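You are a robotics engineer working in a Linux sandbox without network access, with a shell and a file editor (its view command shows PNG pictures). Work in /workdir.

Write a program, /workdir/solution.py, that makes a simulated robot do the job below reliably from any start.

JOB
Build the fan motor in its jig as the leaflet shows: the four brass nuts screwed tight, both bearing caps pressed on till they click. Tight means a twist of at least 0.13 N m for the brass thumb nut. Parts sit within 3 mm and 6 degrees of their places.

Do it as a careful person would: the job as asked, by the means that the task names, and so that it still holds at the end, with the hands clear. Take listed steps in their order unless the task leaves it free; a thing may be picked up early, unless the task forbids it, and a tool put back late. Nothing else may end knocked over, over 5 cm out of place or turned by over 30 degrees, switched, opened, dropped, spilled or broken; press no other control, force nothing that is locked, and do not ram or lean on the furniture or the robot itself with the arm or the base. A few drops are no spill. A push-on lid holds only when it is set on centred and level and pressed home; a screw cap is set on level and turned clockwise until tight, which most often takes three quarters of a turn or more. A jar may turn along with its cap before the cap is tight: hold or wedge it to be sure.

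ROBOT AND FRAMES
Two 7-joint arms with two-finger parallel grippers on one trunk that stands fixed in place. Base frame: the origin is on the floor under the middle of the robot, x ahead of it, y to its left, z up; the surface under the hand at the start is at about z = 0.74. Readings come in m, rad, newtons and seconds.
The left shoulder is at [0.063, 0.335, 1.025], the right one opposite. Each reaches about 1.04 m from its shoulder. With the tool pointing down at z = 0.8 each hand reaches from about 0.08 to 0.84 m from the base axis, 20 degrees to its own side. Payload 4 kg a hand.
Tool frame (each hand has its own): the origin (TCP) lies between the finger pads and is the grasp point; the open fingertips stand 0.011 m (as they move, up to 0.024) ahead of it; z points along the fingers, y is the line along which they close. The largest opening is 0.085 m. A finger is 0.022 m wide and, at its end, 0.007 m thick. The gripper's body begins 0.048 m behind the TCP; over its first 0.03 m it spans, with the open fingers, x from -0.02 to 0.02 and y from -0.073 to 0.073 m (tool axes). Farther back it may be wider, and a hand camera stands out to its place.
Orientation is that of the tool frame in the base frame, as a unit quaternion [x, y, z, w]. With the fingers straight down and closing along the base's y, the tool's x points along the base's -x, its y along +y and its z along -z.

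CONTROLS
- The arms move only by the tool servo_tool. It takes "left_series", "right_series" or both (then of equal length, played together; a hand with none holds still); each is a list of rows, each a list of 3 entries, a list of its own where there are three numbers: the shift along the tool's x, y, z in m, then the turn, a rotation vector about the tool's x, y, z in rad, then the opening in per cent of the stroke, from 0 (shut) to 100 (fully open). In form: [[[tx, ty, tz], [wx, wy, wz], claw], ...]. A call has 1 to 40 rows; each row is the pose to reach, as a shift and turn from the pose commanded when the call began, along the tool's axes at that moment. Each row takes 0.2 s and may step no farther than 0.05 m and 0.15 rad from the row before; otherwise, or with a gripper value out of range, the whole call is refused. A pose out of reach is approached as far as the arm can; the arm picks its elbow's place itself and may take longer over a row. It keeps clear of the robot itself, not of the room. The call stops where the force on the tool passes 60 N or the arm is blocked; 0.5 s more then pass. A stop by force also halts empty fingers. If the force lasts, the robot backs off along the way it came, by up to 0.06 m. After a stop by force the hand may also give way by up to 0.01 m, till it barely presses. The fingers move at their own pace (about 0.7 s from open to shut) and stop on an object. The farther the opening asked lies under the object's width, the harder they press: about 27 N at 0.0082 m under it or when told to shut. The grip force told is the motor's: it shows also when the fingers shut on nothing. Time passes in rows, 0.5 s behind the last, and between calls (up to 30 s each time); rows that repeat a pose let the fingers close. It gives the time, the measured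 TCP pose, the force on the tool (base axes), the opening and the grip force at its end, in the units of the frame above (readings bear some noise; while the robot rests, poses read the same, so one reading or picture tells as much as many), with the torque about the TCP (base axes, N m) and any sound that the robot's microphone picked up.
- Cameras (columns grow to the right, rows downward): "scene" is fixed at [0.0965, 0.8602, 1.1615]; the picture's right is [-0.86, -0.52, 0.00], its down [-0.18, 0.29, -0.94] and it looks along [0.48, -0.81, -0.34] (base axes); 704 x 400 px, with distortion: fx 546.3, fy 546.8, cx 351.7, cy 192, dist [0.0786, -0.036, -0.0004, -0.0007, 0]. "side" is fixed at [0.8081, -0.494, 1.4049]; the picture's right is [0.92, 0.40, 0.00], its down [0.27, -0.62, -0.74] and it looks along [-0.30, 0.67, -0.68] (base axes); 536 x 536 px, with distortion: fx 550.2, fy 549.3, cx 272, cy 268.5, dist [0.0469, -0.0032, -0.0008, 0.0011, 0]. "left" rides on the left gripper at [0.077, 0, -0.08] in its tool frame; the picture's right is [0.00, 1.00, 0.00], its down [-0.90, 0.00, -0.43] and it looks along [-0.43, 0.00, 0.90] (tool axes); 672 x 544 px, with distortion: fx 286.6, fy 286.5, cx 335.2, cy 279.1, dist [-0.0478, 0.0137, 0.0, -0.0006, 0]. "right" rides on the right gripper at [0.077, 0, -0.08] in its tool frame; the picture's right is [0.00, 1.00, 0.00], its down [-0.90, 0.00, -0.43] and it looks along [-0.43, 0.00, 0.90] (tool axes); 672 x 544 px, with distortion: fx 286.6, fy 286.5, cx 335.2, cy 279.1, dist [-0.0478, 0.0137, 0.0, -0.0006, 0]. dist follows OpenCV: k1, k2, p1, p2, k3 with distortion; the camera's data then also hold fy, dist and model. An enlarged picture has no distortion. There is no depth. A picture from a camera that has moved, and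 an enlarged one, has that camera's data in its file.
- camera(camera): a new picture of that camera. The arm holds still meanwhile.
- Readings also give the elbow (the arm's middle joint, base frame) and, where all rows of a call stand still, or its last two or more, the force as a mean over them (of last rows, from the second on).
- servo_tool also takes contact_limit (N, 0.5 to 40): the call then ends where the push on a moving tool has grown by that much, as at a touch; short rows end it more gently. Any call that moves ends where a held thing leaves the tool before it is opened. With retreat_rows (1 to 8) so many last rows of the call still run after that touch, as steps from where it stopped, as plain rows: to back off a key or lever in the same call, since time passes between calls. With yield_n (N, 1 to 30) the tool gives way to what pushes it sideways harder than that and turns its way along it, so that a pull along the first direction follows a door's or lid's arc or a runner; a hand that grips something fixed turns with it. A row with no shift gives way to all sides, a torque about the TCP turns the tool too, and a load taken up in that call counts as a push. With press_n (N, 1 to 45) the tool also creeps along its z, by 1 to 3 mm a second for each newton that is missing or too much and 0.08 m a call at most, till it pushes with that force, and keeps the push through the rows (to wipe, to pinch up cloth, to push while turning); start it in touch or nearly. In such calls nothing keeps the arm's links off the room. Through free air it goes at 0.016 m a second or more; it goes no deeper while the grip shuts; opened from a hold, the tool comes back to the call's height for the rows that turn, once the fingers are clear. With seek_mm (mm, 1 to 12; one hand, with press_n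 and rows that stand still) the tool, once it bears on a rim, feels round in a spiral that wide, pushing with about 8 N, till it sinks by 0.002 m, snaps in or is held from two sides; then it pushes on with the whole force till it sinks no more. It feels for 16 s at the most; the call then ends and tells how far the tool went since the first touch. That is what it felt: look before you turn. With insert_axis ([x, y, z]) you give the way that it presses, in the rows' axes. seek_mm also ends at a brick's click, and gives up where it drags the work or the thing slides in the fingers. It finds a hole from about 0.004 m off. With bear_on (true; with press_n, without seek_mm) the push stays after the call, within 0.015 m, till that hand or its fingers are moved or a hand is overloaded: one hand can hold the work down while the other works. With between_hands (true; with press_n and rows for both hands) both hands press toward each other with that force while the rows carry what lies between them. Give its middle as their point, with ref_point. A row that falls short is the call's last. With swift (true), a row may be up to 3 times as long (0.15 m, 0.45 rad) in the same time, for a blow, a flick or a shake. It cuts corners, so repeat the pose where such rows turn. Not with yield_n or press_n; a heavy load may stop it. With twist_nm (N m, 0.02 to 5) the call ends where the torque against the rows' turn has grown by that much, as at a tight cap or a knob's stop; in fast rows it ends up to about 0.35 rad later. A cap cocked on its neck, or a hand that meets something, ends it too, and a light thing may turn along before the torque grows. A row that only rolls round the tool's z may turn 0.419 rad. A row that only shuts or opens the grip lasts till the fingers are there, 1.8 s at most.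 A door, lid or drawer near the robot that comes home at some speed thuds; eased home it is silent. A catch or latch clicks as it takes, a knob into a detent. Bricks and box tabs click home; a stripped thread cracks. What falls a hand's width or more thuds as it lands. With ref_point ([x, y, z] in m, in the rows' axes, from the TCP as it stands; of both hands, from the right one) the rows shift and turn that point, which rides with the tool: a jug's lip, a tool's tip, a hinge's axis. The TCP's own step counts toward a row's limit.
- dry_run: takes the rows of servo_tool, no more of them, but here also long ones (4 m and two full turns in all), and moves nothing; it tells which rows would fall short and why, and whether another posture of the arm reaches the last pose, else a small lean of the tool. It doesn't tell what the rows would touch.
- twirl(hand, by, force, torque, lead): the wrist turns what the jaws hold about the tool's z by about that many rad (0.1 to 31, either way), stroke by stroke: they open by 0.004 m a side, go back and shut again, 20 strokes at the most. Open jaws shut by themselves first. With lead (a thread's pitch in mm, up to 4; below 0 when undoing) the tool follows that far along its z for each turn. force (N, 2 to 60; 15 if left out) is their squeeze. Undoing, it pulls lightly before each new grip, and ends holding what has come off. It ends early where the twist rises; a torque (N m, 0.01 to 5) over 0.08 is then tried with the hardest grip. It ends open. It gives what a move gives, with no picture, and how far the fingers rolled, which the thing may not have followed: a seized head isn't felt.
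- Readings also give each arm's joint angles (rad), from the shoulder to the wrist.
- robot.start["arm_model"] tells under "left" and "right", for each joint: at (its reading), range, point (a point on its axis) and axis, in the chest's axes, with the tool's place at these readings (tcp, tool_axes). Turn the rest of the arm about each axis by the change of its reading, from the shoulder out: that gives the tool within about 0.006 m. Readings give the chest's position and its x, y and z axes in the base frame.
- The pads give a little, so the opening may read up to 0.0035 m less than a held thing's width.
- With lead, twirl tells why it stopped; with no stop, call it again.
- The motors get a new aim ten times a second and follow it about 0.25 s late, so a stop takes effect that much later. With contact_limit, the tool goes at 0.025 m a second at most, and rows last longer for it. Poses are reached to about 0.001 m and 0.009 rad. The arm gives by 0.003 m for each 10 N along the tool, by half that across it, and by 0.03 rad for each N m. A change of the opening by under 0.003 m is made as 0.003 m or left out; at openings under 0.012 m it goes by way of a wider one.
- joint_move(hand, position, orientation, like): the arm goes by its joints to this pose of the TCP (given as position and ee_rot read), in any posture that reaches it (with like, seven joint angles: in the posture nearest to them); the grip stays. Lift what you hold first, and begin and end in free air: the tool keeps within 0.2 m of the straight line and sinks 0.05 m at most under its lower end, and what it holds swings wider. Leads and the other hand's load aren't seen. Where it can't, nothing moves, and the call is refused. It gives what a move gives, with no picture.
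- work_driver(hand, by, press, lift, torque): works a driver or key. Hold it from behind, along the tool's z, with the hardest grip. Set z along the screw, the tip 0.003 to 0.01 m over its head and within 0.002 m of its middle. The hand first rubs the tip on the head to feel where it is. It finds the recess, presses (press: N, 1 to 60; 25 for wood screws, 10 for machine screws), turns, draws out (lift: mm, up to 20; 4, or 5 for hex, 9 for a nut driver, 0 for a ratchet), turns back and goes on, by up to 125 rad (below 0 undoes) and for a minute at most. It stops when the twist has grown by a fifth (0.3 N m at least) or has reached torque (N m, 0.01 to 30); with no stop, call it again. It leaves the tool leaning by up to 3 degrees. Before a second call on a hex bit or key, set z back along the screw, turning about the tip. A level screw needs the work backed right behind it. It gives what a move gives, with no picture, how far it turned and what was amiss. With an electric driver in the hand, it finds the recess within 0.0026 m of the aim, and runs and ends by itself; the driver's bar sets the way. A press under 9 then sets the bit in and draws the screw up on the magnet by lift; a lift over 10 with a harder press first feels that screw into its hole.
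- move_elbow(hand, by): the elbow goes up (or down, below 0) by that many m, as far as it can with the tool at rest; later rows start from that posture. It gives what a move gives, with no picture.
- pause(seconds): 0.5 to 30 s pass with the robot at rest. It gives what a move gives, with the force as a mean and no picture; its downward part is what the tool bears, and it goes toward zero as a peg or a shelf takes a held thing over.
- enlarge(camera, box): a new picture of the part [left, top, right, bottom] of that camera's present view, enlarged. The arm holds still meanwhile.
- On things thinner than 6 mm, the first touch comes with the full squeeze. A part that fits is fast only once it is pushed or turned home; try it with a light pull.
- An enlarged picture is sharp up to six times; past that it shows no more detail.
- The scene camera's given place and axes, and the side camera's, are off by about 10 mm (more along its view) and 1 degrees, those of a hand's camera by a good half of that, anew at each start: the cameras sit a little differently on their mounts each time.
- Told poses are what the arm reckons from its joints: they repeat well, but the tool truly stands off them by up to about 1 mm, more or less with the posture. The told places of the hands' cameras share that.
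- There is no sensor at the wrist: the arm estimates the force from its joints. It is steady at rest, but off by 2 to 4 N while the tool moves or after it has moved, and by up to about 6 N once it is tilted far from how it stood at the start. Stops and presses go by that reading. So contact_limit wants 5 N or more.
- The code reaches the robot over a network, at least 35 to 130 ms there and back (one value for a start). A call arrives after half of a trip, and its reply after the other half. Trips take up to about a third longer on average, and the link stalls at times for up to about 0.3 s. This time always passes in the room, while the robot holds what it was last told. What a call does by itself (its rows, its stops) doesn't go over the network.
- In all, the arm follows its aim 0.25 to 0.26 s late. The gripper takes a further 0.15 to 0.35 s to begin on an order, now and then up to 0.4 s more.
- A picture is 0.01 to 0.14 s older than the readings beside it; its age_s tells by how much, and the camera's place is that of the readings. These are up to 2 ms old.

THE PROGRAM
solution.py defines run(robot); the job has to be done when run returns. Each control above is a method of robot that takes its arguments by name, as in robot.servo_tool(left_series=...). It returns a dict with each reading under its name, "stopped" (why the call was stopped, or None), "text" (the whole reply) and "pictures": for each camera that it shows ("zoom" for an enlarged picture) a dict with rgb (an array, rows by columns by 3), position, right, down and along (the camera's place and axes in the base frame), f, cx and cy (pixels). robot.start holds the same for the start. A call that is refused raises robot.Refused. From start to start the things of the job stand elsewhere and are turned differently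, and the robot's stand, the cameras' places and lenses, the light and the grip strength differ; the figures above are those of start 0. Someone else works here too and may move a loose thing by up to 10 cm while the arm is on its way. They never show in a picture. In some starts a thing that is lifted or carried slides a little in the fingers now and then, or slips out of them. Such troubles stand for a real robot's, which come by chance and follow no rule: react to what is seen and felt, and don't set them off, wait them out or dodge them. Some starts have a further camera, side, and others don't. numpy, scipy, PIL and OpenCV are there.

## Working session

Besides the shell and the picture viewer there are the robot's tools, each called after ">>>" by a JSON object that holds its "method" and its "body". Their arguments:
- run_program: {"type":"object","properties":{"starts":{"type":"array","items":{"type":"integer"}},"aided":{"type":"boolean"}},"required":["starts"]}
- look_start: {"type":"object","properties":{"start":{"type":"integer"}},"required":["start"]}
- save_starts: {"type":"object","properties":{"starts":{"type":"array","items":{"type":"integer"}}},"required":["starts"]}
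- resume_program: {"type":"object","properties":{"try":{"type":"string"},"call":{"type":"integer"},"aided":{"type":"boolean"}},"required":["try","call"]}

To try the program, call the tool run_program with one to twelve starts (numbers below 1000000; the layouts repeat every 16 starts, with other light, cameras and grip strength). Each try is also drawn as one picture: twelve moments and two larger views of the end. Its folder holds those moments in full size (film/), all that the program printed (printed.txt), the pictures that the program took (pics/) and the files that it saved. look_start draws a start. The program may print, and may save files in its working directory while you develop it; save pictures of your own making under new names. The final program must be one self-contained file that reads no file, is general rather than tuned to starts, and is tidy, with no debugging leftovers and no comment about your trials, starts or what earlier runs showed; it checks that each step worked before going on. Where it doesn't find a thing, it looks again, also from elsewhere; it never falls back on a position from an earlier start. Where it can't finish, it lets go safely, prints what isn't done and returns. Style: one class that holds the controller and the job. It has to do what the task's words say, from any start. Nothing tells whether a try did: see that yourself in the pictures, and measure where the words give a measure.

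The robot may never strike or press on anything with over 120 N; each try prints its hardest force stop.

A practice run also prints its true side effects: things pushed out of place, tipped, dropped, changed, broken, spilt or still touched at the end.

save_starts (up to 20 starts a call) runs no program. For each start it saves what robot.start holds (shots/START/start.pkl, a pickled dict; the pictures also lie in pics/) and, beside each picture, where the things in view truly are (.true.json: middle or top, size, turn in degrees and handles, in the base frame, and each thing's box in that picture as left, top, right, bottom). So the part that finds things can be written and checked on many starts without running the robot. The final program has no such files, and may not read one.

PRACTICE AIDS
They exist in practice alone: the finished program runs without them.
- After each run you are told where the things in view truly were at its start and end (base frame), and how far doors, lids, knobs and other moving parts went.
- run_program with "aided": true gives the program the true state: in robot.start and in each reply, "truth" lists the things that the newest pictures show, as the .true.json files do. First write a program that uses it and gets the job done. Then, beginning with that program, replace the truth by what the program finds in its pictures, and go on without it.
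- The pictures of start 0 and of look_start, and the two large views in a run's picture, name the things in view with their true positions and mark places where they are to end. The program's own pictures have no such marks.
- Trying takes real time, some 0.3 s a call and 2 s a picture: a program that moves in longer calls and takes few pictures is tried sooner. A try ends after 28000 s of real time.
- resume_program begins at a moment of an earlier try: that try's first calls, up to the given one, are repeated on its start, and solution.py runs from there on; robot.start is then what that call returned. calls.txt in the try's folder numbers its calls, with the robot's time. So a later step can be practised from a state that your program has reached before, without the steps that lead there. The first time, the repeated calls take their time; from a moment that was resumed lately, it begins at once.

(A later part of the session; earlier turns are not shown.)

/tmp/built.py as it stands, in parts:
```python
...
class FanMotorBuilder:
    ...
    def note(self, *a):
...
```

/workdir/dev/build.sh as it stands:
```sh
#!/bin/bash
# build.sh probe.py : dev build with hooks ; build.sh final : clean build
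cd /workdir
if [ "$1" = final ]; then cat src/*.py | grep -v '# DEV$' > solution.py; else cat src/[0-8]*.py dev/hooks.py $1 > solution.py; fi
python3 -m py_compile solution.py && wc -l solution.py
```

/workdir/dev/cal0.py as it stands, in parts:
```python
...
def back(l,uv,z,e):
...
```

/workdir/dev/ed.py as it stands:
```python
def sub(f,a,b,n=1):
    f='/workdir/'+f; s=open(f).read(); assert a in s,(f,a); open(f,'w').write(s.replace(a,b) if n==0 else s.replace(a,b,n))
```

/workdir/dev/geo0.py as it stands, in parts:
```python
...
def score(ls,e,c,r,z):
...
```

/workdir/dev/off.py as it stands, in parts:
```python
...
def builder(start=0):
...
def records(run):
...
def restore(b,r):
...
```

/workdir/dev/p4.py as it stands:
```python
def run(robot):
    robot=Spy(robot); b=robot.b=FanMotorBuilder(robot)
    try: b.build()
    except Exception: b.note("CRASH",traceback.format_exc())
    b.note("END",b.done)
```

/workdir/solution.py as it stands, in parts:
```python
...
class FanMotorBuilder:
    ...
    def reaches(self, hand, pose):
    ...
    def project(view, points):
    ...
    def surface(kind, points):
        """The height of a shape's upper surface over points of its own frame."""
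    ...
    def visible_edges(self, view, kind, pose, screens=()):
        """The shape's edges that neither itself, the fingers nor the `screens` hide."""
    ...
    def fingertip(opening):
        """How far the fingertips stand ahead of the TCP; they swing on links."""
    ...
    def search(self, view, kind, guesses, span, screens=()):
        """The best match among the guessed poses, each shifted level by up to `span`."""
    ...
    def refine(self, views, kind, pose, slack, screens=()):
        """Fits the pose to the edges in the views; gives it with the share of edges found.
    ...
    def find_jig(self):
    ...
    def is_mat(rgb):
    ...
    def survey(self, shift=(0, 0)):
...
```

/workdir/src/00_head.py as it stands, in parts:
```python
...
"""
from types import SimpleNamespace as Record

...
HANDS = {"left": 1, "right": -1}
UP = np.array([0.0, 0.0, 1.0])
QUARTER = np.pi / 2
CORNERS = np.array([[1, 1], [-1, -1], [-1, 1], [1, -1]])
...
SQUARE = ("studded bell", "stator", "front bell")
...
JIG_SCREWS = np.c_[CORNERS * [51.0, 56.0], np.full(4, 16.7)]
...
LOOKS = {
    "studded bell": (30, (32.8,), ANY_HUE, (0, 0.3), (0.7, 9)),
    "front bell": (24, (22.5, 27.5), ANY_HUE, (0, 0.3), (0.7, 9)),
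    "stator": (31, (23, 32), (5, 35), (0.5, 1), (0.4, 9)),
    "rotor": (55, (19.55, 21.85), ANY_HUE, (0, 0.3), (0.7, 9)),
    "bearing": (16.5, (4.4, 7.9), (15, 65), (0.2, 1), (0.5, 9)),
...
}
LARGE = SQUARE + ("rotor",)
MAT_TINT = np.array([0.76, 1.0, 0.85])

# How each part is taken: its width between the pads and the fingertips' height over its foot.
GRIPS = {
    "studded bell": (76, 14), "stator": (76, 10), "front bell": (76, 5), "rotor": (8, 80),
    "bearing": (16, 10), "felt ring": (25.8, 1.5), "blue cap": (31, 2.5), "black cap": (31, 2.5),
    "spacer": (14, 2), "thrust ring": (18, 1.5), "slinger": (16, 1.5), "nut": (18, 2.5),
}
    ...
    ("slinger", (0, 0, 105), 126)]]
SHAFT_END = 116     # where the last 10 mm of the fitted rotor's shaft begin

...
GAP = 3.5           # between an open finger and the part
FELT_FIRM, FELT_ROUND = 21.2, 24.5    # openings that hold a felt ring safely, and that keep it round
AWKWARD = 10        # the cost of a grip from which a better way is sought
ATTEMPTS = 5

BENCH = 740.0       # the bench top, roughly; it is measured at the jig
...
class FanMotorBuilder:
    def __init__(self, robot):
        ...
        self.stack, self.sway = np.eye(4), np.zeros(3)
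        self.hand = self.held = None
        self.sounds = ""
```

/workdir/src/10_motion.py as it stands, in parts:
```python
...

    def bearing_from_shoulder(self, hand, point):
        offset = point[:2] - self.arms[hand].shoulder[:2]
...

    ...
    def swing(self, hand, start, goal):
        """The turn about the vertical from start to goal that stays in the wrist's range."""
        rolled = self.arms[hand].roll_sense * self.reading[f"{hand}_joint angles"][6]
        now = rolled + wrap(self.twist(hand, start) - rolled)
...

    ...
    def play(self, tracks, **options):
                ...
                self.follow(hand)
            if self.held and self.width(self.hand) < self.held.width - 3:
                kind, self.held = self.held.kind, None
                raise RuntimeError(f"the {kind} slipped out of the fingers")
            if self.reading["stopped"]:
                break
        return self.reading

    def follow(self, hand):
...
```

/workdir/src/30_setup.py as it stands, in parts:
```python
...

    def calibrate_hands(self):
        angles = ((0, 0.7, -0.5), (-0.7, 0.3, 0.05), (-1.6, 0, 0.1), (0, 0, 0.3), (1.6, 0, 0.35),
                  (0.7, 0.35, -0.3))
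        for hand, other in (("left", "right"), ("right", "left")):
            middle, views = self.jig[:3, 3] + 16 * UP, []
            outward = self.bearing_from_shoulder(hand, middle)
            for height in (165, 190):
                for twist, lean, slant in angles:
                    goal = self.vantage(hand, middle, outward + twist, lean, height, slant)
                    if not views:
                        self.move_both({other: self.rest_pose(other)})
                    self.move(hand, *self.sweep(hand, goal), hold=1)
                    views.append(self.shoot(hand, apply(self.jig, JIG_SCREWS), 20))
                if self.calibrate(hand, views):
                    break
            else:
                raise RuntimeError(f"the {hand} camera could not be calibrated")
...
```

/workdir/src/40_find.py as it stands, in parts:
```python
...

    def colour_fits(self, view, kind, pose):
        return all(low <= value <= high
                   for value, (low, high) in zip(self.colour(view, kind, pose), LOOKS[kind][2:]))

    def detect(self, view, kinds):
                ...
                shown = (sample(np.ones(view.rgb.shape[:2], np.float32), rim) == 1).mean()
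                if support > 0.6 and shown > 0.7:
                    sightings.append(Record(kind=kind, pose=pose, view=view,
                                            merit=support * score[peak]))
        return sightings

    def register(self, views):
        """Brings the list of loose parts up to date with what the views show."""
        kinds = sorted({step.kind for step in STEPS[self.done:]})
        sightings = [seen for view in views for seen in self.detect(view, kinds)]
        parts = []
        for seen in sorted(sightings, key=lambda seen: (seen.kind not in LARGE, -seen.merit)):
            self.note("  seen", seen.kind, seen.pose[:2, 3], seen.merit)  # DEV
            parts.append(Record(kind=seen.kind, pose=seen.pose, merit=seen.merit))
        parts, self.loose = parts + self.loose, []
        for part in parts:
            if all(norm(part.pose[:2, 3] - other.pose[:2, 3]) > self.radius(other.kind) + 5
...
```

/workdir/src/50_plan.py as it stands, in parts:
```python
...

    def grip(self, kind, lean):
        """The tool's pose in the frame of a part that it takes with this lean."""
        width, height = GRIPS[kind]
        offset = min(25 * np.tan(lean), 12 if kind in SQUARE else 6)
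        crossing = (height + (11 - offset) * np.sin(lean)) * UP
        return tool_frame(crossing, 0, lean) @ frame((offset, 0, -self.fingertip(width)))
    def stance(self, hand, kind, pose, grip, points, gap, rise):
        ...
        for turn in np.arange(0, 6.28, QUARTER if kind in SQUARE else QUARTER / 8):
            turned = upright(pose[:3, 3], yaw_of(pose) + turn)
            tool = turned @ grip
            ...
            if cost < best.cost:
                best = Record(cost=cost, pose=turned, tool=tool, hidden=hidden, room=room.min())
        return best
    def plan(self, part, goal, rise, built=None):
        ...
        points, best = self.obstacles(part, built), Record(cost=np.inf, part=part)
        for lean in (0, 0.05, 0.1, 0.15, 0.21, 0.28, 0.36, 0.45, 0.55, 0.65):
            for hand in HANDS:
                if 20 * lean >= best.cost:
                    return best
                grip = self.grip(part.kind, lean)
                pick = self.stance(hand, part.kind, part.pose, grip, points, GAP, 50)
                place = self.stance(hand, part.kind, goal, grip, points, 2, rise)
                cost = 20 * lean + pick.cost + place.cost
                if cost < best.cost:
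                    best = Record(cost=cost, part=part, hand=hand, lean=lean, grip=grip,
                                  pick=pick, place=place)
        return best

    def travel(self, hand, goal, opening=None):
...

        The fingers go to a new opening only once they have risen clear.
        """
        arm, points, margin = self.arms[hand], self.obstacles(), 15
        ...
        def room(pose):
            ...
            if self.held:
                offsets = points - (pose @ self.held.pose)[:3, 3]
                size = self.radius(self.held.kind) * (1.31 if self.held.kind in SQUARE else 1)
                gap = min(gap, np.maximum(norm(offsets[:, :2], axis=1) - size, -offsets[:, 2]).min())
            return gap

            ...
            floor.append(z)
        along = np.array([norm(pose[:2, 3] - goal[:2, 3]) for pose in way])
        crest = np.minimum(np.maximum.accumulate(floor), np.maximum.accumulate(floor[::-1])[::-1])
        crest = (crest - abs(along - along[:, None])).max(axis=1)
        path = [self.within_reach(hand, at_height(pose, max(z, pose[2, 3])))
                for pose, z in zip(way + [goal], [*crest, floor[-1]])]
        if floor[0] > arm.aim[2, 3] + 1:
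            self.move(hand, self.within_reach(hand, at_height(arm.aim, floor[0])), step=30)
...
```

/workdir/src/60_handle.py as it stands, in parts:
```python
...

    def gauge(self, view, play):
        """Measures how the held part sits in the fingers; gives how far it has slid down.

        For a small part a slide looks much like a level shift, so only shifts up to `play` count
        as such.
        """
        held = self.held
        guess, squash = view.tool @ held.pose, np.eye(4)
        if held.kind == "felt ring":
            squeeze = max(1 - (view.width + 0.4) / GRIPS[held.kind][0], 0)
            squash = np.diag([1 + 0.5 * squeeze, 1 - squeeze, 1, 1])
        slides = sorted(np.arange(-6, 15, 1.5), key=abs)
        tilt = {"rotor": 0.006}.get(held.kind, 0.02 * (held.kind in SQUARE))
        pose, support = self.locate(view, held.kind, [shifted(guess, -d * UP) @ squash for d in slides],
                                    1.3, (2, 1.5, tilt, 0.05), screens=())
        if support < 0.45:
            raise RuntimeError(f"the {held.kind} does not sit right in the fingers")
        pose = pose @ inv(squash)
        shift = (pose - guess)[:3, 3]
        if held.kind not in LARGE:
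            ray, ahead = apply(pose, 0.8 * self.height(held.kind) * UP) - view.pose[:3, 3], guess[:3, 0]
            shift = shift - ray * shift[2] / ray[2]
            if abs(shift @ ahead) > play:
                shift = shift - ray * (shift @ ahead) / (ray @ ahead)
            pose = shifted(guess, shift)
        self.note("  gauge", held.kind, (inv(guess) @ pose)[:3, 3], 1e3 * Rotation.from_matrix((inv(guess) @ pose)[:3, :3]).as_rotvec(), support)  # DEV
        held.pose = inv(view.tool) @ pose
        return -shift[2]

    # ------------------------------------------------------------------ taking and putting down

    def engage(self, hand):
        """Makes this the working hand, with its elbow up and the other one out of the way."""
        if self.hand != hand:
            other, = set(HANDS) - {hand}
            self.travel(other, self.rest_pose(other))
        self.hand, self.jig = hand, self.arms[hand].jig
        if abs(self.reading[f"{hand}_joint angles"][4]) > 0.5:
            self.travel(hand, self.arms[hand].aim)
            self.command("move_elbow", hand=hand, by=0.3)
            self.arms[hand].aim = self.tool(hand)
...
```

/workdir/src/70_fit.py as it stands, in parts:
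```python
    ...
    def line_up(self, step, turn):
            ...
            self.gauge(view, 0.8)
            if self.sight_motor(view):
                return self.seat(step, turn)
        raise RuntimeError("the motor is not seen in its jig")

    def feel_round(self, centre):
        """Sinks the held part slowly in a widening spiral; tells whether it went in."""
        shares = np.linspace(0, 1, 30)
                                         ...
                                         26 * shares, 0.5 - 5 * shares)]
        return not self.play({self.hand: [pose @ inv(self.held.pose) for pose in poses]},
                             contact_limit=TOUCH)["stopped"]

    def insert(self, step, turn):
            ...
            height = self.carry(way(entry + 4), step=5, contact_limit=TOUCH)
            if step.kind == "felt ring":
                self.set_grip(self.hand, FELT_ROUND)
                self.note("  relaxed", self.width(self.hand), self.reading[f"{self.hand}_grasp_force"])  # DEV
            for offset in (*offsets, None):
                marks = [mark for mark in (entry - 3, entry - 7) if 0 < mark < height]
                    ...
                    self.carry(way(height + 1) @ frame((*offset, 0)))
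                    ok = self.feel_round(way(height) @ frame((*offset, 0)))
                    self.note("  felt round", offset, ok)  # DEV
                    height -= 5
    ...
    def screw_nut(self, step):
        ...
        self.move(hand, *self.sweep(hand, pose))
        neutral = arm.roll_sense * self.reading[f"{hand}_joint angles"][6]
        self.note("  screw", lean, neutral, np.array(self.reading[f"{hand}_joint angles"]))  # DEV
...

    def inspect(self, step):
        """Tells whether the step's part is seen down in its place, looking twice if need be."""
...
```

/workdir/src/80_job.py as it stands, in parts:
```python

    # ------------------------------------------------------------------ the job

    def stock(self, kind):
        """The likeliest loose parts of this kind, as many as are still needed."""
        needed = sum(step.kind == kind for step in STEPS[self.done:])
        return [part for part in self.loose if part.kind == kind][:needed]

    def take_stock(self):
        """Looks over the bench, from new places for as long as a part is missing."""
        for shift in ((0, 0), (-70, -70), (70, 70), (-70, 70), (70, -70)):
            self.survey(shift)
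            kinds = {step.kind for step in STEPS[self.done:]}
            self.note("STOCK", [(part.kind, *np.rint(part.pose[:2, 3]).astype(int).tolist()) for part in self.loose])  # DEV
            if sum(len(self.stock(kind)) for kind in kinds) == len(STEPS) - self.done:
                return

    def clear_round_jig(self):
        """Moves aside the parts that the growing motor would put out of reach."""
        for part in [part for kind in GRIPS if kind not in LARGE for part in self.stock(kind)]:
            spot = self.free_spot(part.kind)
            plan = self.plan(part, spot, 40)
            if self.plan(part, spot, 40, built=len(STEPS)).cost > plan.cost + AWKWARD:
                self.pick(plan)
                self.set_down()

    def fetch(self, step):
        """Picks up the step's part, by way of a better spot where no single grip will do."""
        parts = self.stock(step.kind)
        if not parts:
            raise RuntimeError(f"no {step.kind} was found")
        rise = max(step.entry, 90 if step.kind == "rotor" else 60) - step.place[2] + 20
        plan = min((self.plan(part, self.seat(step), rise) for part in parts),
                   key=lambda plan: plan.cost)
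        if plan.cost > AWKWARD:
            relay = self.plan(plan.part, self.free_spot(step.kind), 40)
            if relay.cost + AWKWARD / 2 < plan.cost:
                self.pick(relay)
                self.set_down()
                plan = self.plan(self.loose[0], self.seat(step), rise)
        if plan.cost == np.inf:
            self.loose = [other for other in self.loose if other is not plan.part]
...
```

```bash
cd /workdir; cp -r src /tmp/src_before_ctx4; cd dev; python3 - <<'E'
from ed import sub
# ---- head
sub('src/00_head.py','''FELT_FIRM, FELT_ROUND = 21.2, 24.5    # openings that hold a felt ring safely, and that keep it round
AWKWARD = 10        # the cost of a grip from which a better way is sought
ATTEMPTS = 5
''','''LYING = 0.8         # the tilt from which a part counts as lying on its side
AWKWARD = 10        # the cost of a grip from which a better way is sought
ATTEMPTS = 7
''')
sub('src/00_head.py','''        self.hand = self.held = None
        self.sounds = ""''','''        self.hand, self.held = "left", None
        self.last_seen = self.offered = None
        self.sounds = ""''')
# ---- motion
sub('src/10_motion.py','''            if self.held and self.width(self.hand) < self.held.width - 3:
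                kind, self.held = self.held.kind, None
                raise RuntimeError(f"the {kind} slipped out of the fingers")
            if self.reading["stopped"]:
                break
        return self.reading
''','''            self.check_grip()
            if self.reading["stopped"]:
                break
        return self.reading

    def check_grip(self):
        hand, held = self.hand, self.held
        left = "left the tool" in (self.reading["stopped"] or "") and self.squeeze(hand) < 0.4
        if held and (left or self.width(hand) < held.width - 3):
            self.held, self.last_seen = None, (self.last_seen + self.tool(hand)[:3, 3]) / 2
            raise RuntimeError(f"the {held.kind} slipped out of the fingers")
''')
sub('src/10_motion.py','''    def bearing_from_shoulder(''','''    def squeeze(self, hand):
        return self.reading[f"{hand}_grasp_force"]

    def joints(self, hand):
        return self.reading[f"{hand}_joint angles"]

    def bearing_from_shoulder(''')
sub('src/10_motion.py','''self.reading[f"{hand}_joint angles"][6]''','''self.joints(hand)[6]''')
s=open('/workdir/src/10_motion.py').read()
s+='''
    def pinch(self, hand, width):
        """Closes so lightly on a soft part that it stays round."""
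        opening = width - 1.8
        for _ in range(6):
            self.set_grip(hand, opening)
            if not self.reading["stopped"]:
                self.play({hand: [self.arms[hand].aim]})
            if not self.reading["stopped"]:
                if 0.7 < self.squeeze(hand) < 3:
                    return
                opening += 0.3 * np.sign(self.squeeze(hand) - 1.5)
            self.set_grip(hand, width + 2 * GAP)
        raise RuntimeError("the fingers get no hold on the felt ring")

    def straighten(self, hand):
        """Swings an arm round that reaches back over its shoulder, where it has little range."""
        arm, angles = self.arms[hand], self.joints(hand)
        if max(abs(angles[0]), abs(angles[2])) > 1.75:
            near = arm.shoulder + (320, 0, 30)
            self.move(hand, tool_frame(near, yaw_of(arm.aim)))
            self.command("joint_move", hand=hand, position=(near / 1e3).tolist(),
                         orientation=[1, 0, 0, 0], like=[0, 0.1, 0, 1.8, 0, 1.2, 0])
            arm.aim = self.tool(hand)

'''
open('/workdir/src/10_motion.py','w').write(s)
# ---- setup
sub('src/30_setup.py','''    def calibrate_hands(self):
        angles = ((0, 0.7, -0.5), (-0.7, 0.3, 0.05), (-1.6, 0, 0.1), (0, 0, 0.3), (1.6, 0, 0.35),
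                  (0.7, 0.35, -0.3))
        for hand, other in (("left", "right"), ("right", "left")):
            middle, views = self.jig[:3, 3] + 16 * UP, []
            outward = self.bearing_from_shoulder(hand, middle)
            for height in (165, 190):
                for twist, lean, slant in angles:
                    goal = self.vantage(hand, middle, outward + twist, lean, height, slant)
                    if not views:
                        self.move_both({other: self.rest_pose(other)})
                    self.move(hand, *self.sweep(hand, goal), hold=1)
                    views.append(self.shoot(hand, apply(self.jig, JIG_SCREWS), 20))
                if self.calibrate(hand, views):
                    break
''','''    def circle(self, hand, points, height):
        """Pictures of the points from six directions."""
        middle, views = points.mean(0), []
        outward = self.bearing_from_shoulder(hand, middle)
        for twist, lean, slant in ((0, 0.7, -0.5), (-0.7, 0.3, 0.05), (-1.6, 0, 0.1), (0, 0, 0.3),
                                   (1.6, 0, 0.35), (0.7, 0.35, -0.3)):
            self.travel(hand, self.vantage(hand, middle, outward + twist, lean, height, slant), 85)
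            views.append(self.shoot(hand, points, 20))
        return views

    def calibrate_hands(self):
        for hand, other in (("left", "right"), ("right", "left")):
            self.move_both({other: self.rest_pose(other)})
            views = []
            for height in (165, 190):
                views += self.circle(hand, apply(self.jig, JIG_SCREWS), height)
                if self.calibrate(hand, views):
                    break
''')
# ---- find
sub('src/40_find.py','''    def colour_fits(self, view, kind, pose):
        return all(low <= value <= high
                   for value, (low, high) in zip(self.colour(view, kind, pose), LOOKS[kind][2:]))
''','''    def colour_fits(self, view, kind, pose, shaded=False):
        ranges = LOOKS[kind][2:4] if shaded else LOOKS[kind][2:]
        return all(low <= value <= high
                   for value, (low, high) in zip(self.colour(view, kind, pose), ranges))
''')
sub('src/40_find.py','''                if support > 0.6 and shown > 0.7:
                    sightings.append(Record(kind=kind, pose=pose, view=view,
                                            merit=support * score[peak]))
''','''                merit = support * score[peak]
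                if support > 0.6 and shown > 0.7 and merit > (0.2 if kind in LARGE else 0.31):
                    sightings.append(Record(kind=kind, pose=pose, merit=merit))
''')
sub('src/40_find.py','''    def register(self, views):
        """Brings the list of loose parts up to date with what the views show."""
        kinds = sorted({step.kind for step in STEPS[self.done:]})
        sightings = [seen for view in views for seen in self.detect(view, kinds)]
        parts = []
        for seen in sorted(sightings, key=lambda seen: (seen.kind not in LARGE, -seen.merit)):
            self.note("  seen", seen.kind, seen.pose[:2, 3], seen.merit)  # DEV
            parts.append(Record(kind=seen.kind, pose=seen.pose, merit=seen.merit))
        parts, self.loose = parts + self.loose, []
''','''    def register(self, views):
        """Brings the list of loose parts up to date with what the views show."""
        kinds = sorted({step.kind for step in STEPS[self.done:]})
        parts = [part for view in views for part in self.detect(view, kinds)]
        parts.sort(key=lambda part: (part.kind not in LARGE, -part.merit))
        for seen in parts: self.note("  seen", seen.kind, seen.pose[:2, 3], seen.merit)  # DEV
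        parts, self.loose = parts + self.loose, []
''')
# ---- plan
sub('src/50_plan.py','''    def grip(self, kind, lean):
        """The tool's pose in the frame of a part that it takes with this lean."""
        width, height = GRIPS[kind]
        offset = min(25 * np.tan(lean), 12 if kind in SQUARE else 6)
''','''    def grip(self, kind, lean, aside=0):
        """The tool's pose in the frame of a part that it takes with this lean."""
        width, height = GRIPS[kind]
        offset = aside or min(25 * np.tan(lean), 12 if kind in SQUARE else 6)
''')
sub('src/50_plan.py','''            turned = upright(pose[:3, 3], yaw_of(pose) + turn)''','''            turned = pose @ frame(turn=turn * UP)''')
sub('src/50_plan.py','''                best = Record(cost=cost, pose=turned, tool=tool, hidden=hidden, room=room.min())''','''                best = Record(cost=cost, pose=turned)
                best.room = room.min()  # DEV''')
sub('src/50_plan.py','''        for lean in (0, 0.05, 0.1, 0.15, 0.21, 0.28, 0.36, 0.45, 0.55, 0.65):
            for hand in HANDS:
                if 20 * lean >= best.cost:
                    return best
                grip = self.grip(part.kind, lean)
                pick = self.stance(hand, part.kind, part.pose, grip, points, GAP, 50)
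                place = self.stance(hand, part.kind, goal, grip, points, 2, rise)
                cost = 20 * lean + pick.cost + place.cost
                if cost < best.cost:
                    best = Record(cost=cost, part=part, hand=hand, lean=lean, grip=grip,
                                  pick=pick, place=place)
        return best
''','''        leans = (0, 0.05, 0.1, 0.15, 0.21, 0.28, 0.36, 0.45, 0.55, 0.65)
        for (lean, aside), hand in product([*product(leans, [0]), *product(leans[:7], (-5, 5))],
                                           HANDS):
            cost = 20 * lean + 1.5 * abs(aside)
            if cost < best.cost:
                grip = self.grip(part.kind, lean, aside)
                pick = self.stance(hand, part.kind, part.pose, grip, points, GAP, 50)
                place = self.stance(hand, part.kind, goal, grip, points, 2, rise)
                cost += pick.cost + place.cost
            if cost < best.cost:
                best = Record(cost=cost, part=part, hand=hand, lean=lean, grip=grip,
                              width=GRIPS[part.kind][0], pose=pick.pose, goal=place.pose)
                best.room = pick.room  # DEV
        return best
''')
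sub('src/00_head.py','''from types import''','''from itertools import product
from types import''')
sub('src/50_plan.py','''        The fingers go to a new opening only once they have risen clear.
''','''        A part is carried low, and the fingers go to a new opening only once they are clear.
''')
sub('src/50_plan.py','''        along = np.array([norm(pose[:2, 3] - goal[:2, 3]) for pose in way])
        crest = np.minimum(np.maximum.accumulate(floor), np.maximum.accumulate(floor[::-1])[::-1])
        crest = (crest - abs(along - along[:, None])).max(axis=1)
        path = [self.within_reach(hand, at_height(pose, max(z, pose[2, 3])))
                for pose, z in zip(way + [goal], [*crest, floor[-1]])]
        if floor[0] > arm.aim[2, 3] + 1:''','''        floor[0], floor[-1] = max(floor[0], arm.aim[2, 3]), max(floor[-1], goal[2, 3])
        along = np.array([norm(pose[:2, 3] - goal[:2, 3]) for pose in way])
        crest = np.minimum(np.maximum.accumulate(floor), np.maximum.accumulate(floor[::-1])[::-1])
        crest = (crest - 1.5 * abs(along - along[:, None])).max(axis=1)
        if not self.held:
            crest = np.maximum(crest, [pose[2, 3] for pose in way])
        path = [self.within_reach(hand, at_height(pose, z))
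                for pose, z in zip(way + [goal], [*crest, floor[-1]])]
        if floor[0] > arm.aim[2, 3] + 1:''')
E
cd ..; tail -c 300 src/10_motion.py | cat -A | tail -4; head -3 src/20_vision.py | cat -A | cut -c1-60; tail -2 src/50_plan.py | cat -A | cut -c1-80
```

```text
            self.command("joint_move", hand=hand, position=(near / 1e3).tolist(),$
                         orientation=[1, 0, 0, 0], like=[0, 0.1, 0, 1.8, 0, 1.2, 0])$
            arm.aim = self.tool(hand)$
$
    # ------------------------------------------------------
$
    @staticmethod$
            raise RuntimeError(f"the {hand} hand was stopped on its way")$
$
```

```bash
cd /workdir/dev; python3 - <<'E'
from ed import sub
sub('src/50_plan.py','''                offsets = points - (pose @ self.held.pose)[:3, 3]
                size = self.radius(self.held.kind) * (1.31 if self.held.kind in SQUARE else 1)
                gap = min(gap, np.maximum(norm(offsets[:, :2], axis=1) - size, -offsets[:, 2]).min())
''','''                foot = (pose @ self.held.pose)[:3, 3]
                size = self.radius(self.held.kind) * (1.31 if self.held.kind in SQUARE else 1)
                gaps = np.maximum(norm((points - foot)[:, :2], axis=1) - size, foot[2] - points[:, 2])
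                gap = min(gap, gaps.min(), foot[2] - self.bench - 5)
''')
s=open('/workdir/src/60_handle.py').read()
s=s[:s.index('    def gauge(')].lstrip('\n')+'''    def gauge(self, view, play):
        """Measures how the held part sits in the fingers; gives how far it has slid down.

        For a small part a slide looks much like a level shift, so only shifts up to `play` count
        as such.
        """
        held = self.held
        guess, soft = view.tool @ held.pose, held.kind == "felt ring"
        squash = np.diag([1, min((view.width + 0.6) / GRIPS[held.kind][0], 1) if soft else 1, 1, 1])
        guesses = [shifted(guess, -slide * UP) @ squash for slide in np.arange(-6, 15, 1.5)]
        tilt = {"rotor": 0.006}.get(held.kind, 0.02 * (held.kind in SQUARE))
        pose, support = self.locate(view, held.kind, guesses, 1.3, (2, 1.5, tilt, 0.05), screens=())
        if support < (0.45 if soft else 0.35):
            raise RuntimeError(f"the {held.kind} does not sit right in the fingers")
        pose = pose @ inv(squash)
        shift = (pose - guess)[:3, 3]
        if held.kind not in LARGE:
            ray = apply(pose, 0.8 * self.height(held.kind) * UP) - view.pose[:3, 3]
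            shift, ahead = shift - ray * shift[2] / ray[2], guess[:3, 0]
            if abs(shift @ ahead) > play:
                shift = shift - ray * (shift @ ahead) / (ray @ ahead)
            pose = shifted(guess, shift)
        self.note("  gauge", held.kind, (inv(guess) @ pose)[:3, 3], 1e3 * Rotation.from_matrix((inv(guess) @ pose)[:3, :3]).as_rotvec(), support)  # DEV
        held.pose = inv(view.tool) @ pose
        return -shift[2]

    # ------------------------------------------------------------------ taking and putting down

    def park(self, hand):
        if norm((self.rest_pose(hand) - self.tool(hand))[:3, 3]) > 5:
            self.travel(hand, self.rest_pose(hand))

    def engage(self, hand):
        """Makes this the working hand, with its elbow up and the other one out of the way."""
        self.park(*set(HANDS) - {hand})
        self.hand, self.jig = hand, self.arms[hand].jig
        if abs(self.joints(hand)[4]) > 0.5:
            self.travel(hand, self.arms[hand].aim)
            self.command("move_elbow", hand=hand, by=0.3)
            self.arms[hand].aim = self.tool(hand)

    def approach(self, plan):
        """Finds the part once more from close by and lowers the open fingers round it."""
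        hand, kind, arm = plan.hand, plan.part.kind, self.arms[plan.hand]
        self.note("PICK", kind, hand, plan.lean, plan.cost, plan.pose[:3, 3], tilt_of(plan.pose), plan.room)  # DEV
        self.engage(hand)
        self.last_seen = plan.pose[:3, 3]
        guess = shifted(plan.pose, (self.jig[2, 3] - self.bench) * UP)
        way = guess[:3, 2] if tilt_of(guess) < LYING else UP
        hover = shifted(guess @ plan.grip, (self.height(kind) - GRIPS[kind][1] + 20) * way)
        above = self.vantage(hand, guess[:3, 3], yaw_of(hover), plan.lean, 130, 0.1)
        try:
            for lookout in (hover, above):
                self.travel(hand, lookout, opening=plan.width + 2 * GAP)
                view = self.shoot(hand, self.span(kind, guess), 20)
                pose, support = self.locate(view, kind, [guess], 8)
                if support > 0.5:
                    break
            else:
                raise RuntimeError(f"the {kind} is no longer where it was seen")
            if lookout is above:
                self.travel(hand, hover)
        finally:
            self.loose = [other for other in self.loose if other is not plan.part]
        tool = pose @ plan.grip
        self.move(hand, self.within_reach(hand, shifted(tool, (arm.aim - tool)[2, 3] * way)))
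        self.move(hand, tool, step=5, contact_limit=TOUCH)
        short = (self.tool(hand) - tool)[:3, 3]
        if norm(short) > 3:
            raise RuntimeError(f"the fingers did not get round the {kind}")
        return Record(kind=kind, origin=pose, pose=inv(shifted(tool, short * UP)) @ pose)

    def take(self, plan):
        hand, part = plan.hand, self.approach(plan)
        if part.kind == "felt ring":
            self.pinch(hand, plan.width)
        else:
            self.set_grip(hand, 0)
            if abs(self.width(hand) + 0.4 - plan.width) > 1.5:
                raise RuntimeError(f"the fingers missed the {part.kind}")
        self.note("  gripped", part.kind, self.width(hand), self.squeeze(hand))  # DEV
        self.held, part.width = part, self.width(hand)

    def lift(self):
        """Lifts the held part a little; gives a picture of it in the fingers."""
        hand, held = self.hand, self.held
        self.move(hand, shifted(self.arms[hand].aim, 12 * UP), step=6, hold=1)
        return self.shoot(hand, self.span(held.kind, self.tool(hand) @ held.pose), 20)

    def pick(self, plan):
        self.take(plan)
        if self.gauge(self.lift(), 1.6) > (20 if plan.part.kind == "rotor" else 2.5):
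            raise RuntimeError(f"the {plan.part.kind} slid in the fingers as it was lifted")

    def carry(self, *poses, **options):
        """Moves the held part through these poses; gives its height over the last one."""
        self.move(self.hand, *(pose @ inv(self.held.pose) for pose in poses), **options)
        return (self.tool(self.hand) @ self.held.pose - poses[-1])[2, 3]

    def release(self):
        self.held = None
        self.set_grip(self.hand, self.width(self.hand) + 6)
        self.move(self.hand, shifted(self.arms[self.hand].aim, 16 * UP), step=6, hold=1)

    def free_spot(self, kind):
        """A pose on the bare mat, with room round it, that both hands reach easily."""
        room = cKDTree(self.obstacles()[:, :2]).query(self.mat[:, :2])[0]
        cost = (norm(self.mat[:, :2] - (500, 0), axis=1)
                + 20 * np.maximum(1.3 * self.radius(kind) + 32 - room, 0)
                + 20 * np.maximum(120 - norm(self.mat - self.jig[:3, 3], axis=1), 0))
        return upright(self.mat[cost.argmin()])

    def best_turn(self, goal, rise):
        """The goal of the held part, turned so that the hand has the most room there."""
        held = self.held
        stance = self.stance(self.hand, held.kind, goal, inv(held.pose), self.obstacles(), GAP, rise)
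        if stance.cost == np.inf:
            raise RuntimeError(f"the hand cannot bring the {held.kind} there")
        return stance.pose

    def set_down(self, pose):
        held, self.last_seen = self.held, pose[:3, 3]
        self.note("SET DOWN", held.kind, pose[:3, 3])  # DEV
        if norm((self.tool(self.hand) @ held.pose - pose)[:2, 3]) > 3:
            self.travel(self.hand, shifted(pose, 15 * UP) @ inv(held.pose))
        self.carry(shifted(pose, -0.7 * UP), step=3, contact_limit=TOUCH)
        self.release()
        self.loose.insert(0, Record(kind=held.kind, pose=pose))

'''
open('/workdir/src/60_handle.py','w').write(s)
open('/workdir/src/65_fallen.py','w').write('''    # ------------------------------------------------------------------ fallen parts

    def middle(self, kind, pose):
        return apply(pose, (ROTOR_BODY if kind == "rotor" else self.height(kind) / 2) * UP)

    def ways_to_lie(self, kind, place):
        """The poses in which a part may have come to rest there: standing, and on its side."""
        if kind in SQUARE:
            return [[upright(place, yaw) for yaw in np.arange(0, QUARTER, 0.08)]]
        yaws, dips = np.arange(0, 3.1, 0.26), [0]
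        if kind == "rotor":
            yaws, dips = np.arange(0, 6.28, 0.09), [0, 0.27, -0.44]
        to_foot = frame(-self.middle(kind, np.eye(4)))
        return [[upright(place)],
                [upright(place + self.radius(kind) * UP, yaw) @ frame(turn=(0, QUARTER + dip, 0))
                 @ to_foot for yaw, dip in product(yaws, dips)]]

    def ground(self, places, things):
        """The height of whatever a part would land on at these places."""
        return np.max([np.full(len(places), self.bench)] + [
            thing.pose[2, 3] + self.surface(thing.kind, apply(inv(thing.pose), places))
            for thing in things], axis=0)

    def confirm(self, views, kind, pose, screens):
        """Fits a pose freely to the three views that show it best."""
        slack = (4, 6, 0.15, 0.15)
        counts = [len(self.visible_edges(view, kind, pose, screens)) for view in views]
        views = [views[index] for index in np.argsort(counts)[-3:]]
        pose, _ = self.refine([view.coarse for view in views], kind, pose, slack, screens)
        pose, support = self.refine(views, kind, pose, slack, screens)
        return pose, support * any(self.colour_fits(view, kind, pose, True) for view in views)

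    def spot_fallen(self, views, kind, near):
        """The poses of all parts of this kind that lie about `near`, in any way and on anything."""
        things = self.motor() + [part for part in self.loose if part.kind != kind]
        screens = [(thing.kind, thing.pose) for thing in things if thing.kind in SQUARE + ("jig",)]
        span = max(12, 0.8 * self.radius(kind))
        ticks = np.arange(-105, 110, 1.2 * span)
        places = np.stack(np.meshgrid(ticks, ticks, [0.0]), -1).reshape(-1, 3) + near
        places[:, 2] = self.ground(places, [thing for thing in things if thing.kind != "rotor"])
        for view in views:
            view.coarse = self.coarser(view, 0.5)
        found = []
        for place in places:
            outward = unit((place - self.jig[:3, 3]) * [1, 1, 0])
            view = max(views, key=lambda view: unit(view.pose[:3, 3] - place) @ (UP + 0.4 * outward))
            patch = self.project(view, place + np.vstack([arc(r, 5)[:, :3] for r in (3, 6, 9)]))
            if self.is_mat(sample(view.rgb, patch)).mean() > 0.85:
                continue
            for guesses in self.ways_to_lie(kind, place):
                pose = self.search(view, kind, guesses, span)
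                pose, support = self.refine([view], kind, pose, (3, 3, 0.1, 0.1), screens)
                if support > 0.5:
                    found.append(self.confirm(views, kind, pose, screens))
        poses, taken = [], [self.middle(thing.kind, thing.pose) for thing in things[1:]]
        for pose, support in sorted(found, key=lambda fit: -fit[1]):
            middle = self.middle(kind, pose)
            if support > 0.45: self.note("  fallen?", kind, middle - self.jig[:3, 3], tilt_of(pose), support)  # DEV
            if support > 0.65 and all(norm((middle - other)[:2]) > 9 for other in taken):
                poses.append(pose)
                taken.append(middle)
        return poses

    def find_fallen(self, kind, near):
        """Looks closely at a place where a part went astray."""
        near = np.r_[near[:2], self.bench + 16]
        self.engage("left" if near[1] > 0 else "right")
        views = self.circle(self.hand, near + np.c_[80 * CORNERS, np.zeros(4)], 165)
        poses = self.spot_fallen(views, kind, near)
        for pose in poses[:self.needed(kind)][::-1]:
            if tilt_of(pose) < (0.04 if kind in SQUARE else 0.15):
                pose = upright(pose[:3, 3], yaw_of(pose))
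                pose = at_height(pose, self.bench) if pose[2, 3] < self.bench + 4 else pose
            self.note("FOUND", kind, pose[:3, 3], pose[:3, 2])  # DEV
            self.loose = [Record(kind=kind, pose=pose)] + [
                part for part in self.loose
                if part.kind != kind or norm((part.pose - pose)[:2, 3]) > 14]

    def plan_lying(self, part):
        """Chooses how to take a part that lies on its side.

        A ring is taken across its axis with the hand leaning one way, to be leant the other way
        afterward. Where there is no room for that, it is first moved, held by its faces.
        """
        kind, radius, axis = part.kind, self.radius(part.kind), part.pose[:3, 2]
        points, best = self.obstacles(part), Record(cost=np.inf)
        if kind == "rotor":
            corner = apply(part.pose, ROTOR_NECK * UP)
            corner[2] = max(corner[2] - 12, self.bench + 1)
            ends = [self.swing_up(part.pose)[index] for index in (3, 6, -1)]
            ways = [(0, lean, lean, 11 - 14 * abs(lean)) for lean in (0, 0.15, -0.2, 0.3, 0.5)]
        else:
            corner, ends = self.middle(kind, part.pose) + (1 - radius) * UP, [40 * UP]
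            ways = [(0, 0.65, -0.6, 6.5), (0, -0.6, 0.65, 6.5), (0, -0.4, 0.85, 8)] + [
                (QUARTER, lean, lean, ahead) for lean in (0, 0.2, 0.4) for ahead in (6, 11, 15)]
        for (turn, lean, after, ahead), flip, hand in product(ways, (0, np.pi), HANDS):
            heading, side = np.arctan2(axis[1], axis[0]) + turn + flip, 1 if lean >= 0 else -1
            width = self.height(kind) if turn else GRIPS[kind][0]
            tool = (tool_frame(apply(upright(corner, heading), (-side * ahead, 0, 0)), heading, lean)
                    @ frame((11 * side, 0, -self.fingertip(width))))
            poses = [tool] + [shifted(tool, end) for end in ends]
            if all(self.reaches(hand, pose) for pose in poses):
                room = min(self.clearances(points, pose, width + 2 * GAP).min() for pose in poses)
                cost = (max(7 - room, 0) + 20 * (room < 0) + 5 * turn + 3 * abs(lean)
                        + 0.2 * self.twist(hand, tool) ** 2)
                if cost < best.cost:
                    best = Record(cost=cost, part=part, hand=hand, lean=lean, after=after,
                                  grip=inv(part.pose) @ tool, width=width, pose=part.pose)
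                    best.room = room  # DEV
        if best.cost == np.inf:
            raise RuntimeError(f"the fallen {kind} is out of reach")
        return best

    def turn_over(self, part):
        """Takes a ring that lies on its side and puts it on a free spot, turned onto its face."""
        plan = self.plan_lying(part)
        self.take(plan)
        self.lift()
        held, tip = self.held, self.fingertip(plan.width)
        tool = tool_frame((0, 0, 0), 0, plan.after)
        rims = np.vstack([arc(self.radius(part.kind), z) for z in (0, self.height(part.kind))])
        points = apply(tool, np.r_[apply(held.pose, rims[:, :3]), [(11, 0, tip), (-11, 0, tip)]])
        foot = np.r_[points[:-2, :2].mean(0), points[:, 2].min() - 1]
        spot = self.best_turn(self.free_spot("rotor"), 30, shifted(tool, -foot))
        self.set_down(spot @ shifted(tool, -foot) @ held.pose)
        self.loose.pop(0)
        self.find_fallen(part.kind, spot[:3, 3])

    @staticmethod
    def swing_up(pose):
        """The shifts of a lying rotor's neck as it is swung upright on its other end."""
        neck, ahead = apply(pose, ROTOR_NECK * UP), unit(pose[:3, 2] * [1, 1, 0])
        pivot = apply(pose, ROTOR_BODY * UP) - 51 * ahead - 23 * UP
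        angles = np.linspace(np.arcsin((neck - pivot)[2] / ROTOR_NECK) + 0.25, QUARTER, 10)
        return [pivot + ROTOR_NECK * (np.cos(a) * ahead + np.sin(a) * UP) - neck for a in angles]

    def raise_rotor(self, part):
        """Holds the lying rotor so lightly by its long end that it can swing upright."""
        plan = self.plan_lying(part)
        hand, held = plan.hand, self.approach(plan)
        start, neck = self.arms[hand].aim, apply(held.pose, ROTOR_NECK * UP)
        self.set_grip(hand, 4.5)
        self.move(hand, *(shifted(start, shift) for shift in self.swing_up(held.origin)), step=6)
        self.set_grip(hand, 0)
        if self.width(hand) < 6:
            raise RuntimeError("the rotor slipped out as it was raised")
        tool = self.tool(hand)
        held.origin = upright(apply(tool, neck) - ROTOR_NECK * UP, yaw_of(tool))
        self.held, held.pose, held.width = held, inv(tool) @ held.origin, self.width(hand)
        view = self.lift()
        guesses = [view.tool @ held.pose @ frame((ROTOR_NECK - slide) * UP, (0, tilt, 0))
                   @ frame(-ROTOR_NECK * UP)
                   for tilt, slide in product(np.arange(-0.3, 0.3, 0.02), range(-6, 10, 3))]
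        pose, support = self.locate(view, "rotor", guesses, 4, (2, 2, 0.03, 0), screens=())
        if support < 0.45:
            raise RuntimeError("the rotor did not swing upright")
        held.pose = inv(view.tool) @ pose

''')
sub('src/60_handle.py','''    def best_turn(self, goal, rise):
        """The goal of the held part, turned so that the hand has the most room there."""
        held = self.held
        stance = self.stance(self.hand, held.kind, goal, inv(held.pose), self.obstacles(), GAP, rise)
        if stance.cost == np.inf:
            raise RuntimeError(f"the hand cannot bring the {held.kind} there")
''','''    def best_turn(self, goal, rise, grip):
        """The goal of the held part, turned so that the hand has the most room there."""
        stance = self.stance(self.hand, self.held.kind, goal, grip, self.obstacles(), GAP, rise)
        if stance.cost == np.inf:
            raise RuntimeError(f"the hand cannot bring the {self.held.kind} there")
''')
sub('src/00_head.py','''SHAFT_END = 116 ''','''ROTOR_BODY, ROTOR_NECK = 46, 104    # from the rotor's foot to its middle, and to its long end
SHAFT_END = 116 ''')
# ---- fit
sub('src/70_fit.py','''        hand, held = self.hand, self.held
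        over = self.seat(step, turn)''','''        hand, held = self.hand, self.held
        over = self.seat(step, turn)''')
sub('src/70_fit.py','''            if self.sight_motor(view):
                return self.seat(step, turn)''','''            if self.sight_motor(view):
                self.offered, self.last_seen = step, over[:3, 3]
                return self.seat(step, turn)''')
sub('src/70_fit.py','''        """Sinks the held part slowly in a widening spiral; tells whether it went in."""''','''        """Sinks the held part slowly in a widening spiral, till it is in or pushes back."""''')
sub('src/70_fit.py','''        return not self.play({self.hand: [pose @ inv(self.held.pose) for pose in poses]},
                             contact_limit=TOUCH)["stopped"]''','''        self.play({self.hand: [pose @ inv(self.held.pose) for pose in poses]}, contact_limit=TOUCH)''')
sub('src/70_fit.py','''            if step.kind == "felt ring":
                self.set_grip(self.hand, FELT_ROUND)
                self.note("  relaxed", self.width(self.hand), self.reading[f"{self.hand}_grasp_force"])  # DEV
''','')
sub('src/70_fit.py','''                    ok = self.feel_round(way(height) @ frame((*offset, 0)))
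                    self.note("  felt round", offset, ok)  # DEV''','''                    self.feel_round(way(height) @ frame((*offset, 0)))
                    self.note("  felt round", offset, not self.reading["stopped"])  # DEV''')
sub('src/70_fit.py','''arm.roll_sense * self.reading[f"{hand}_joint angles"][6]''','''arm.roll_sense * self.joints(hand)[6]''')
s=open('/workdir/src/70_fit.py').read()
s=s[:s.index('    def inspect(')].lstrip('\n')+'''    def is_home(self, step, pose):
        return pose is not None and (pose - self.seat(step))[2, 3] < 2.7 and tilt_of(pose) < 0.08

    def inspect(self, step, twists):
        """Where the step's part is seen over its place, if at all.

        The hand looks from these directions in turn; None stands for where it is.
        """
        hand, seat, found = self.hand, self.seat(step), None
        outward = self.bearing_from_shoulder(hand, seat[:3, 3])
        for twist in twists:
            if twist is not None:
                self.travel(hand, self.vantage(hand, seat[:3, 3], outward + twist, 0.1, 60, 0.5), 60)
            housing = self.housing()
            view = self.shoot(hand, np.vstack([self.span(housing.kind, housing.pose)[4:],
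                                               self.span(step.kind, seat)]), 5)
            if step.kind in SQUARE:
                pose, support = self.locate(view, step.kind, [seat], 4, (2, 3, 0.03, 0.05))
            else:
                self.sight_motor(view)
                seat = self.seat(step)
                heights = [shifted(seat, z * UP) for z in range(10)]
                pose, support = self.locate(view, step.kind, heights, 1, (0.5, 2, 0.02, 0))
            self.note("  inspect", step.kind, (pose - seat)[:3, 3], tilt_of(pose), support, np.array(self.colour(view, step.kind, pose)))  # DEV
            if support > 0.58 and self.colour_fits(view, step.kind, pose, shaded=True):
                found = upright(pose[:3, 3], yaw_of(pose))
                if self.is_home(step, pose):
                    break
        return found

'''
open('/workdir/src/70_fit.py','w').write(s)
open('/workdir/src/80_job.py','w').write('''    # ------------------------------------------------------------------ the job

    def needed(self, kind):
        return sum(step.kind == kind for step in STEPS[self.done:])

    def stock(self, kind):
        """The likeliest loose parts of this kind, as many as are still needed."""
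        return [part for part in self.loose if part.kind == kind][:self.needed(kind)]

    def take_stock(self):
        """Looks over the bench, from new places for as long as a part is missing."""
        for shift in ((0, 0), (-70, -70), (70, 70), (-70, 70), (70, -70)):
            self.survey(shift)
            self.note("STOCK", [(part.kind, *np.rint(part.pose[:2, 3]).astype(int).tolist()) for part in self.loose])  # DEV
            if all(len(self.stock(kind)) == self.needed(kind) for kind in GRIPS):
                return

    def comb_bench(self, kind):
        """Seeks a missing part from afar, and then from close by all over the mat."""
        self.park(self.hand)
        self.take_stock()
        places = [self.jig[:3, 3] + (x, y, 0)
                  for x, y in product((-170, 0, 130), range(-360, 361, 180))]
        for place in sorted(places, key=lambda place: norm(place - self.last_seen)):
            if self.stock(kind):
                return
            self.find_fallen(kind, place)

    def clear_round_jig(self):
        """Moves aside the parts that the growing motor would put out of reach."""
        for part in [part for kind in GRIPS if kind not in LARGE for part in self.stock(kind)]:
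            spot = self.free_spot(part.kind)
            plan = self.plan(part, spot, 40)
            if self.plan(part, spot, 40, built=len(STEPS)).cost > plan.cost + AWKWARD:
                self.pick(plan)
                self.set_down(plan.goal)

    def fetch(self, step):
        """Picks up the step's part; gives its place in the motor, turned to suit the hand."""
        kind, seat = step.kind, self.seat(step)
        rise = max(step.entry, 90 if kind == "rotor" else 60) - step.place[2] + 20
        for _ in range(3):
            for part in [part for part in self.stock(kind) if tilt_of(part.pose) > LYING][:1]:
                if kind == "rotor":
                    self.raise_rotor(part)
                    return self.best_turn(seat, rise, inv(self.held.pose))
                self.turn_over(part)
        plans = [self.plan(part, seat, rise) for part in self.stock(kind)
                 if tilt_of(part.pose) < LYING]
        if not plans:
            raise RuntimeError(f"no {kind} stands ready")
        plan = min(plans, key=lambda plan: plan.cost - plan.part.pose[2, 3])
        if plan.cost > AWKWARD or tilt_of(plan.part.pose) > 0.03:
            relay = self.plan(plan.part, self.free_spot(kind), 40)
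            if relay.cost + AWKWARD / 2 < plan.cost:
                self.pick(relay)
                self.set_down(relay.goal)
                plan = self.plan(self.loose[0], seat, rise)
        if plan.cost == np.inf:
            raise RuntimeError(f"the {kind} is out of reach")
        self.pick(plan)
        return plan.goal

    def fit(self, step):
        """Does one step of the leaflet, going on from where an earlier attempt left the part."""
        pose = None
        if self.offered is step:
            self.engage("left" if self.jig[1, 3] > 0 else "right")
            pose = self.inspect(step, (0, 1.2))
        if pose is not None and step.kind in FASTENED:
            self.take(self.plan(Record(kind=step.kind, pose=pose), pose, 20))
        elif self.is_home(step, pose):
            return
        else:
            if pose is not None:
                self.loose.insert(0, Record(kind=step.kind, pose=pose))
            if not self.stock(step.kind):
                self.comb_bench(step.kind)
            self.offered, self.sounds = None, ""
            self.insert(step, yaw_of(self.fetch(step)) - yaw_of(self.seat(step)))
        if step.kind == "nut":
            self.screw_nut(step)
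        elif step.kind in FASTENED:
            self.press_cap()
        else:
            self.release()
        if not self.is_home(step, self.inspect(step, (None, 0, 1.2, -1.2))):
            raise RuntimeError(f"the {step.kind} is not seen in its place")

    def withdraw(self):
        """Puts back what the working hand holds and takes both hands clear of the work."""
        if self.held:
            with suppress(RuntimeError):
                self.set_down(self.held.origin)
        self.release()
        for hand in sorted(HANDS, key=lambda hand: hand != self.hand):
            self.park(hand)

    def recover(self):
        """Finds out how things lie after something has gone wrong."""
        self.withdraw()
        for hand in HANDS:
            self.straighten(hand)
        self.survey()
        self.find_fallen(self.last_kind, self.last_seen)

    def persist(self, action, *arguments):
        """Tries an action till it works, recovering between the attempts."""
        for attempt in range(1, ATTEMPTS + 1):
            try:
                if attempt > 1:
                    self.recover()
                return action(*arguments)
            except (RuntimeError, self.robot.Refused) as trouble:
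                self.note("TROUBLE", trouble)  # DEV
                if attempt == ATTEMPTS:
                    raise
                print(f"Trying again: {trouble}.")

    def build(self):
        try:
            for hand in HANDS:
                self.straighten(hand)
            self.find_jig()
            self.calibrate_hands()
            self.take_stock()
            self.persist(self.clear_round_jig)
            for step in STEPS:
                self.persist(self.fit, step)
                self.done += 1
            print("The fan motor is built.")
        except (RuntimeError, self.robot.Refused) as trouble:
            self.note("GAVE UP", traceback.format_exc())  # DEV
            print(f"Stopped: {trouble}. Not fitted:",
                  ", ".join(step.kind for step in STEPS[self.done:]))
        if self.jig is not None:
            with suppress(RuntimeError, self.robot.Refused):
                self.withdraw()
''')
sub('src/00_head.py','from itertools','from contextlib import suppress\nfrom itertools')
sub('src/00_head.py','LARGE = SQUARE + ("rotor",)\n','LARGE = SQUARE + ("rotor",)\nFASTENED = ("nut", "blue cap", "black cap")\n')
sub('src/00_head.py','''        self.last_seen = self.offered = None
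        self.sounds = ""''','''        self.last_kind, self.last_seen = STEPS[0].kind, np.array([500, 0, BENCH])
        self.offered, self.sounds = None, ""''')
sub('src/60_handle.py','''        self.last_seen = plan.pose[:3, 3]''','''        self.last_kind, self.last_seen = kind, plan.pose[:3, 3]''')
E
cd ..; dev/build.sh dev/p4.py; python3 -m pyflakes solution.py 2>/dev/null | head
```

```text
1615 solution.py
```

```bash
cd /workdir/dev; python3 - <<'E'
from ed import sub
sub('src/80_job.py',''' or tilt_of(plan.part.pose) > 0.03:''',''':''')
sub('src/65_fallen.py','''        poses, taken = [], [self.middle(thing.kind, thing.pose) for thing in things[1:]]
''','''        poses, taken = [], [self.middle(thing.kind, thing.pose) for thing in things[1:]]
        taken += [self.seat(step)[:3, 3] for step in STEPS if step.kind == kind]
        apart = np.array([1, 1, kind in LARGE])
''')
sub('src/65_fallen.py','''norm((middle - other)[:2]) > 9''','''norm((middle - other) * apart) > 9''')
sub('src/65_fallen.py','''            self.loose = [Record(kind=kind, pose=pose)] + [
                part for part in self.loose
                if part.kind != kind or norm((part.pose - pose)[:2, 3]) > 14]
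''','''            self.forget(kind, pose)
            self.loose.insert(0, Record(kind=kind, pose=pose))

    def forget(self, kind, pose):
        self.loose = [part for part in self.loose
                      if part.kind != kind or norm((part.pose - pose)[:2, 3]) > 14]
''')
sub('src/80_job.py','''            pose = self.inspect(step, (0, 1.2))
        if pose is not None and step.kind in FASTENED:''','''            pose = self.inspect(step, (0, 1.2))
        if pose is not None:
            self.forget(step.kind, pose)
        if pose is not None and step.kind in FASTENED:''')
E
cd ..; dev/build.sh dev/p4.py; cat > dev/t16.py <<'E'
# offline smoke test of the planner with the new API
from off import *
import time
for s in (20,22,27):
    R=records(f'runs/016_start{s}'); b=builder(s)
    r=[r for r in R if r['state']['loose']][3]; restore(b,r); b.held=None
    for step in STEPS:
        t=time.time(); rise=max(step.entry, 90 if step.kind == "rotor" else 60) - step.place[2] + 20
        p=min((b.plan(x,b.seat(step),rise) for x in b.stock(step.kind)),key=lambda p:p.cost)
        print(f"{step.kind[:6]} {p.cost:.1f}/{getattr(p,'lean',0)}/{time.time()-t:.1f}s",end='; ')
        b.loose=[x for x in b.loose if x is not p.part]; b.done+=1
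    print()
    restore(b,r); spot=b.free_spot('rotor')[:3,3]
    for k in ('rotor','slinger'):
        for g in b.ways_to_lie(k,spot)[1][::37 if k=='rotor' else 4]:
            p=b.plan_lying(Record(kind=k,pose=g)); print(k,p.hand,p.lean,p.after,round(p.cost,1),round(p.room,1),end='; ')
    print()
E
python3 dev/t16.py
```

```text
1622 solution.pyTraceback (most recent call last):
  File "/workdir/dev/t16.py", line 9, in <module>
    p=min((b.plan(x,b.seat(step),rise) for x in b.stock(step.kind)),key=lambda p:p.cost)
ValueError: min() iterable argument is empty
```

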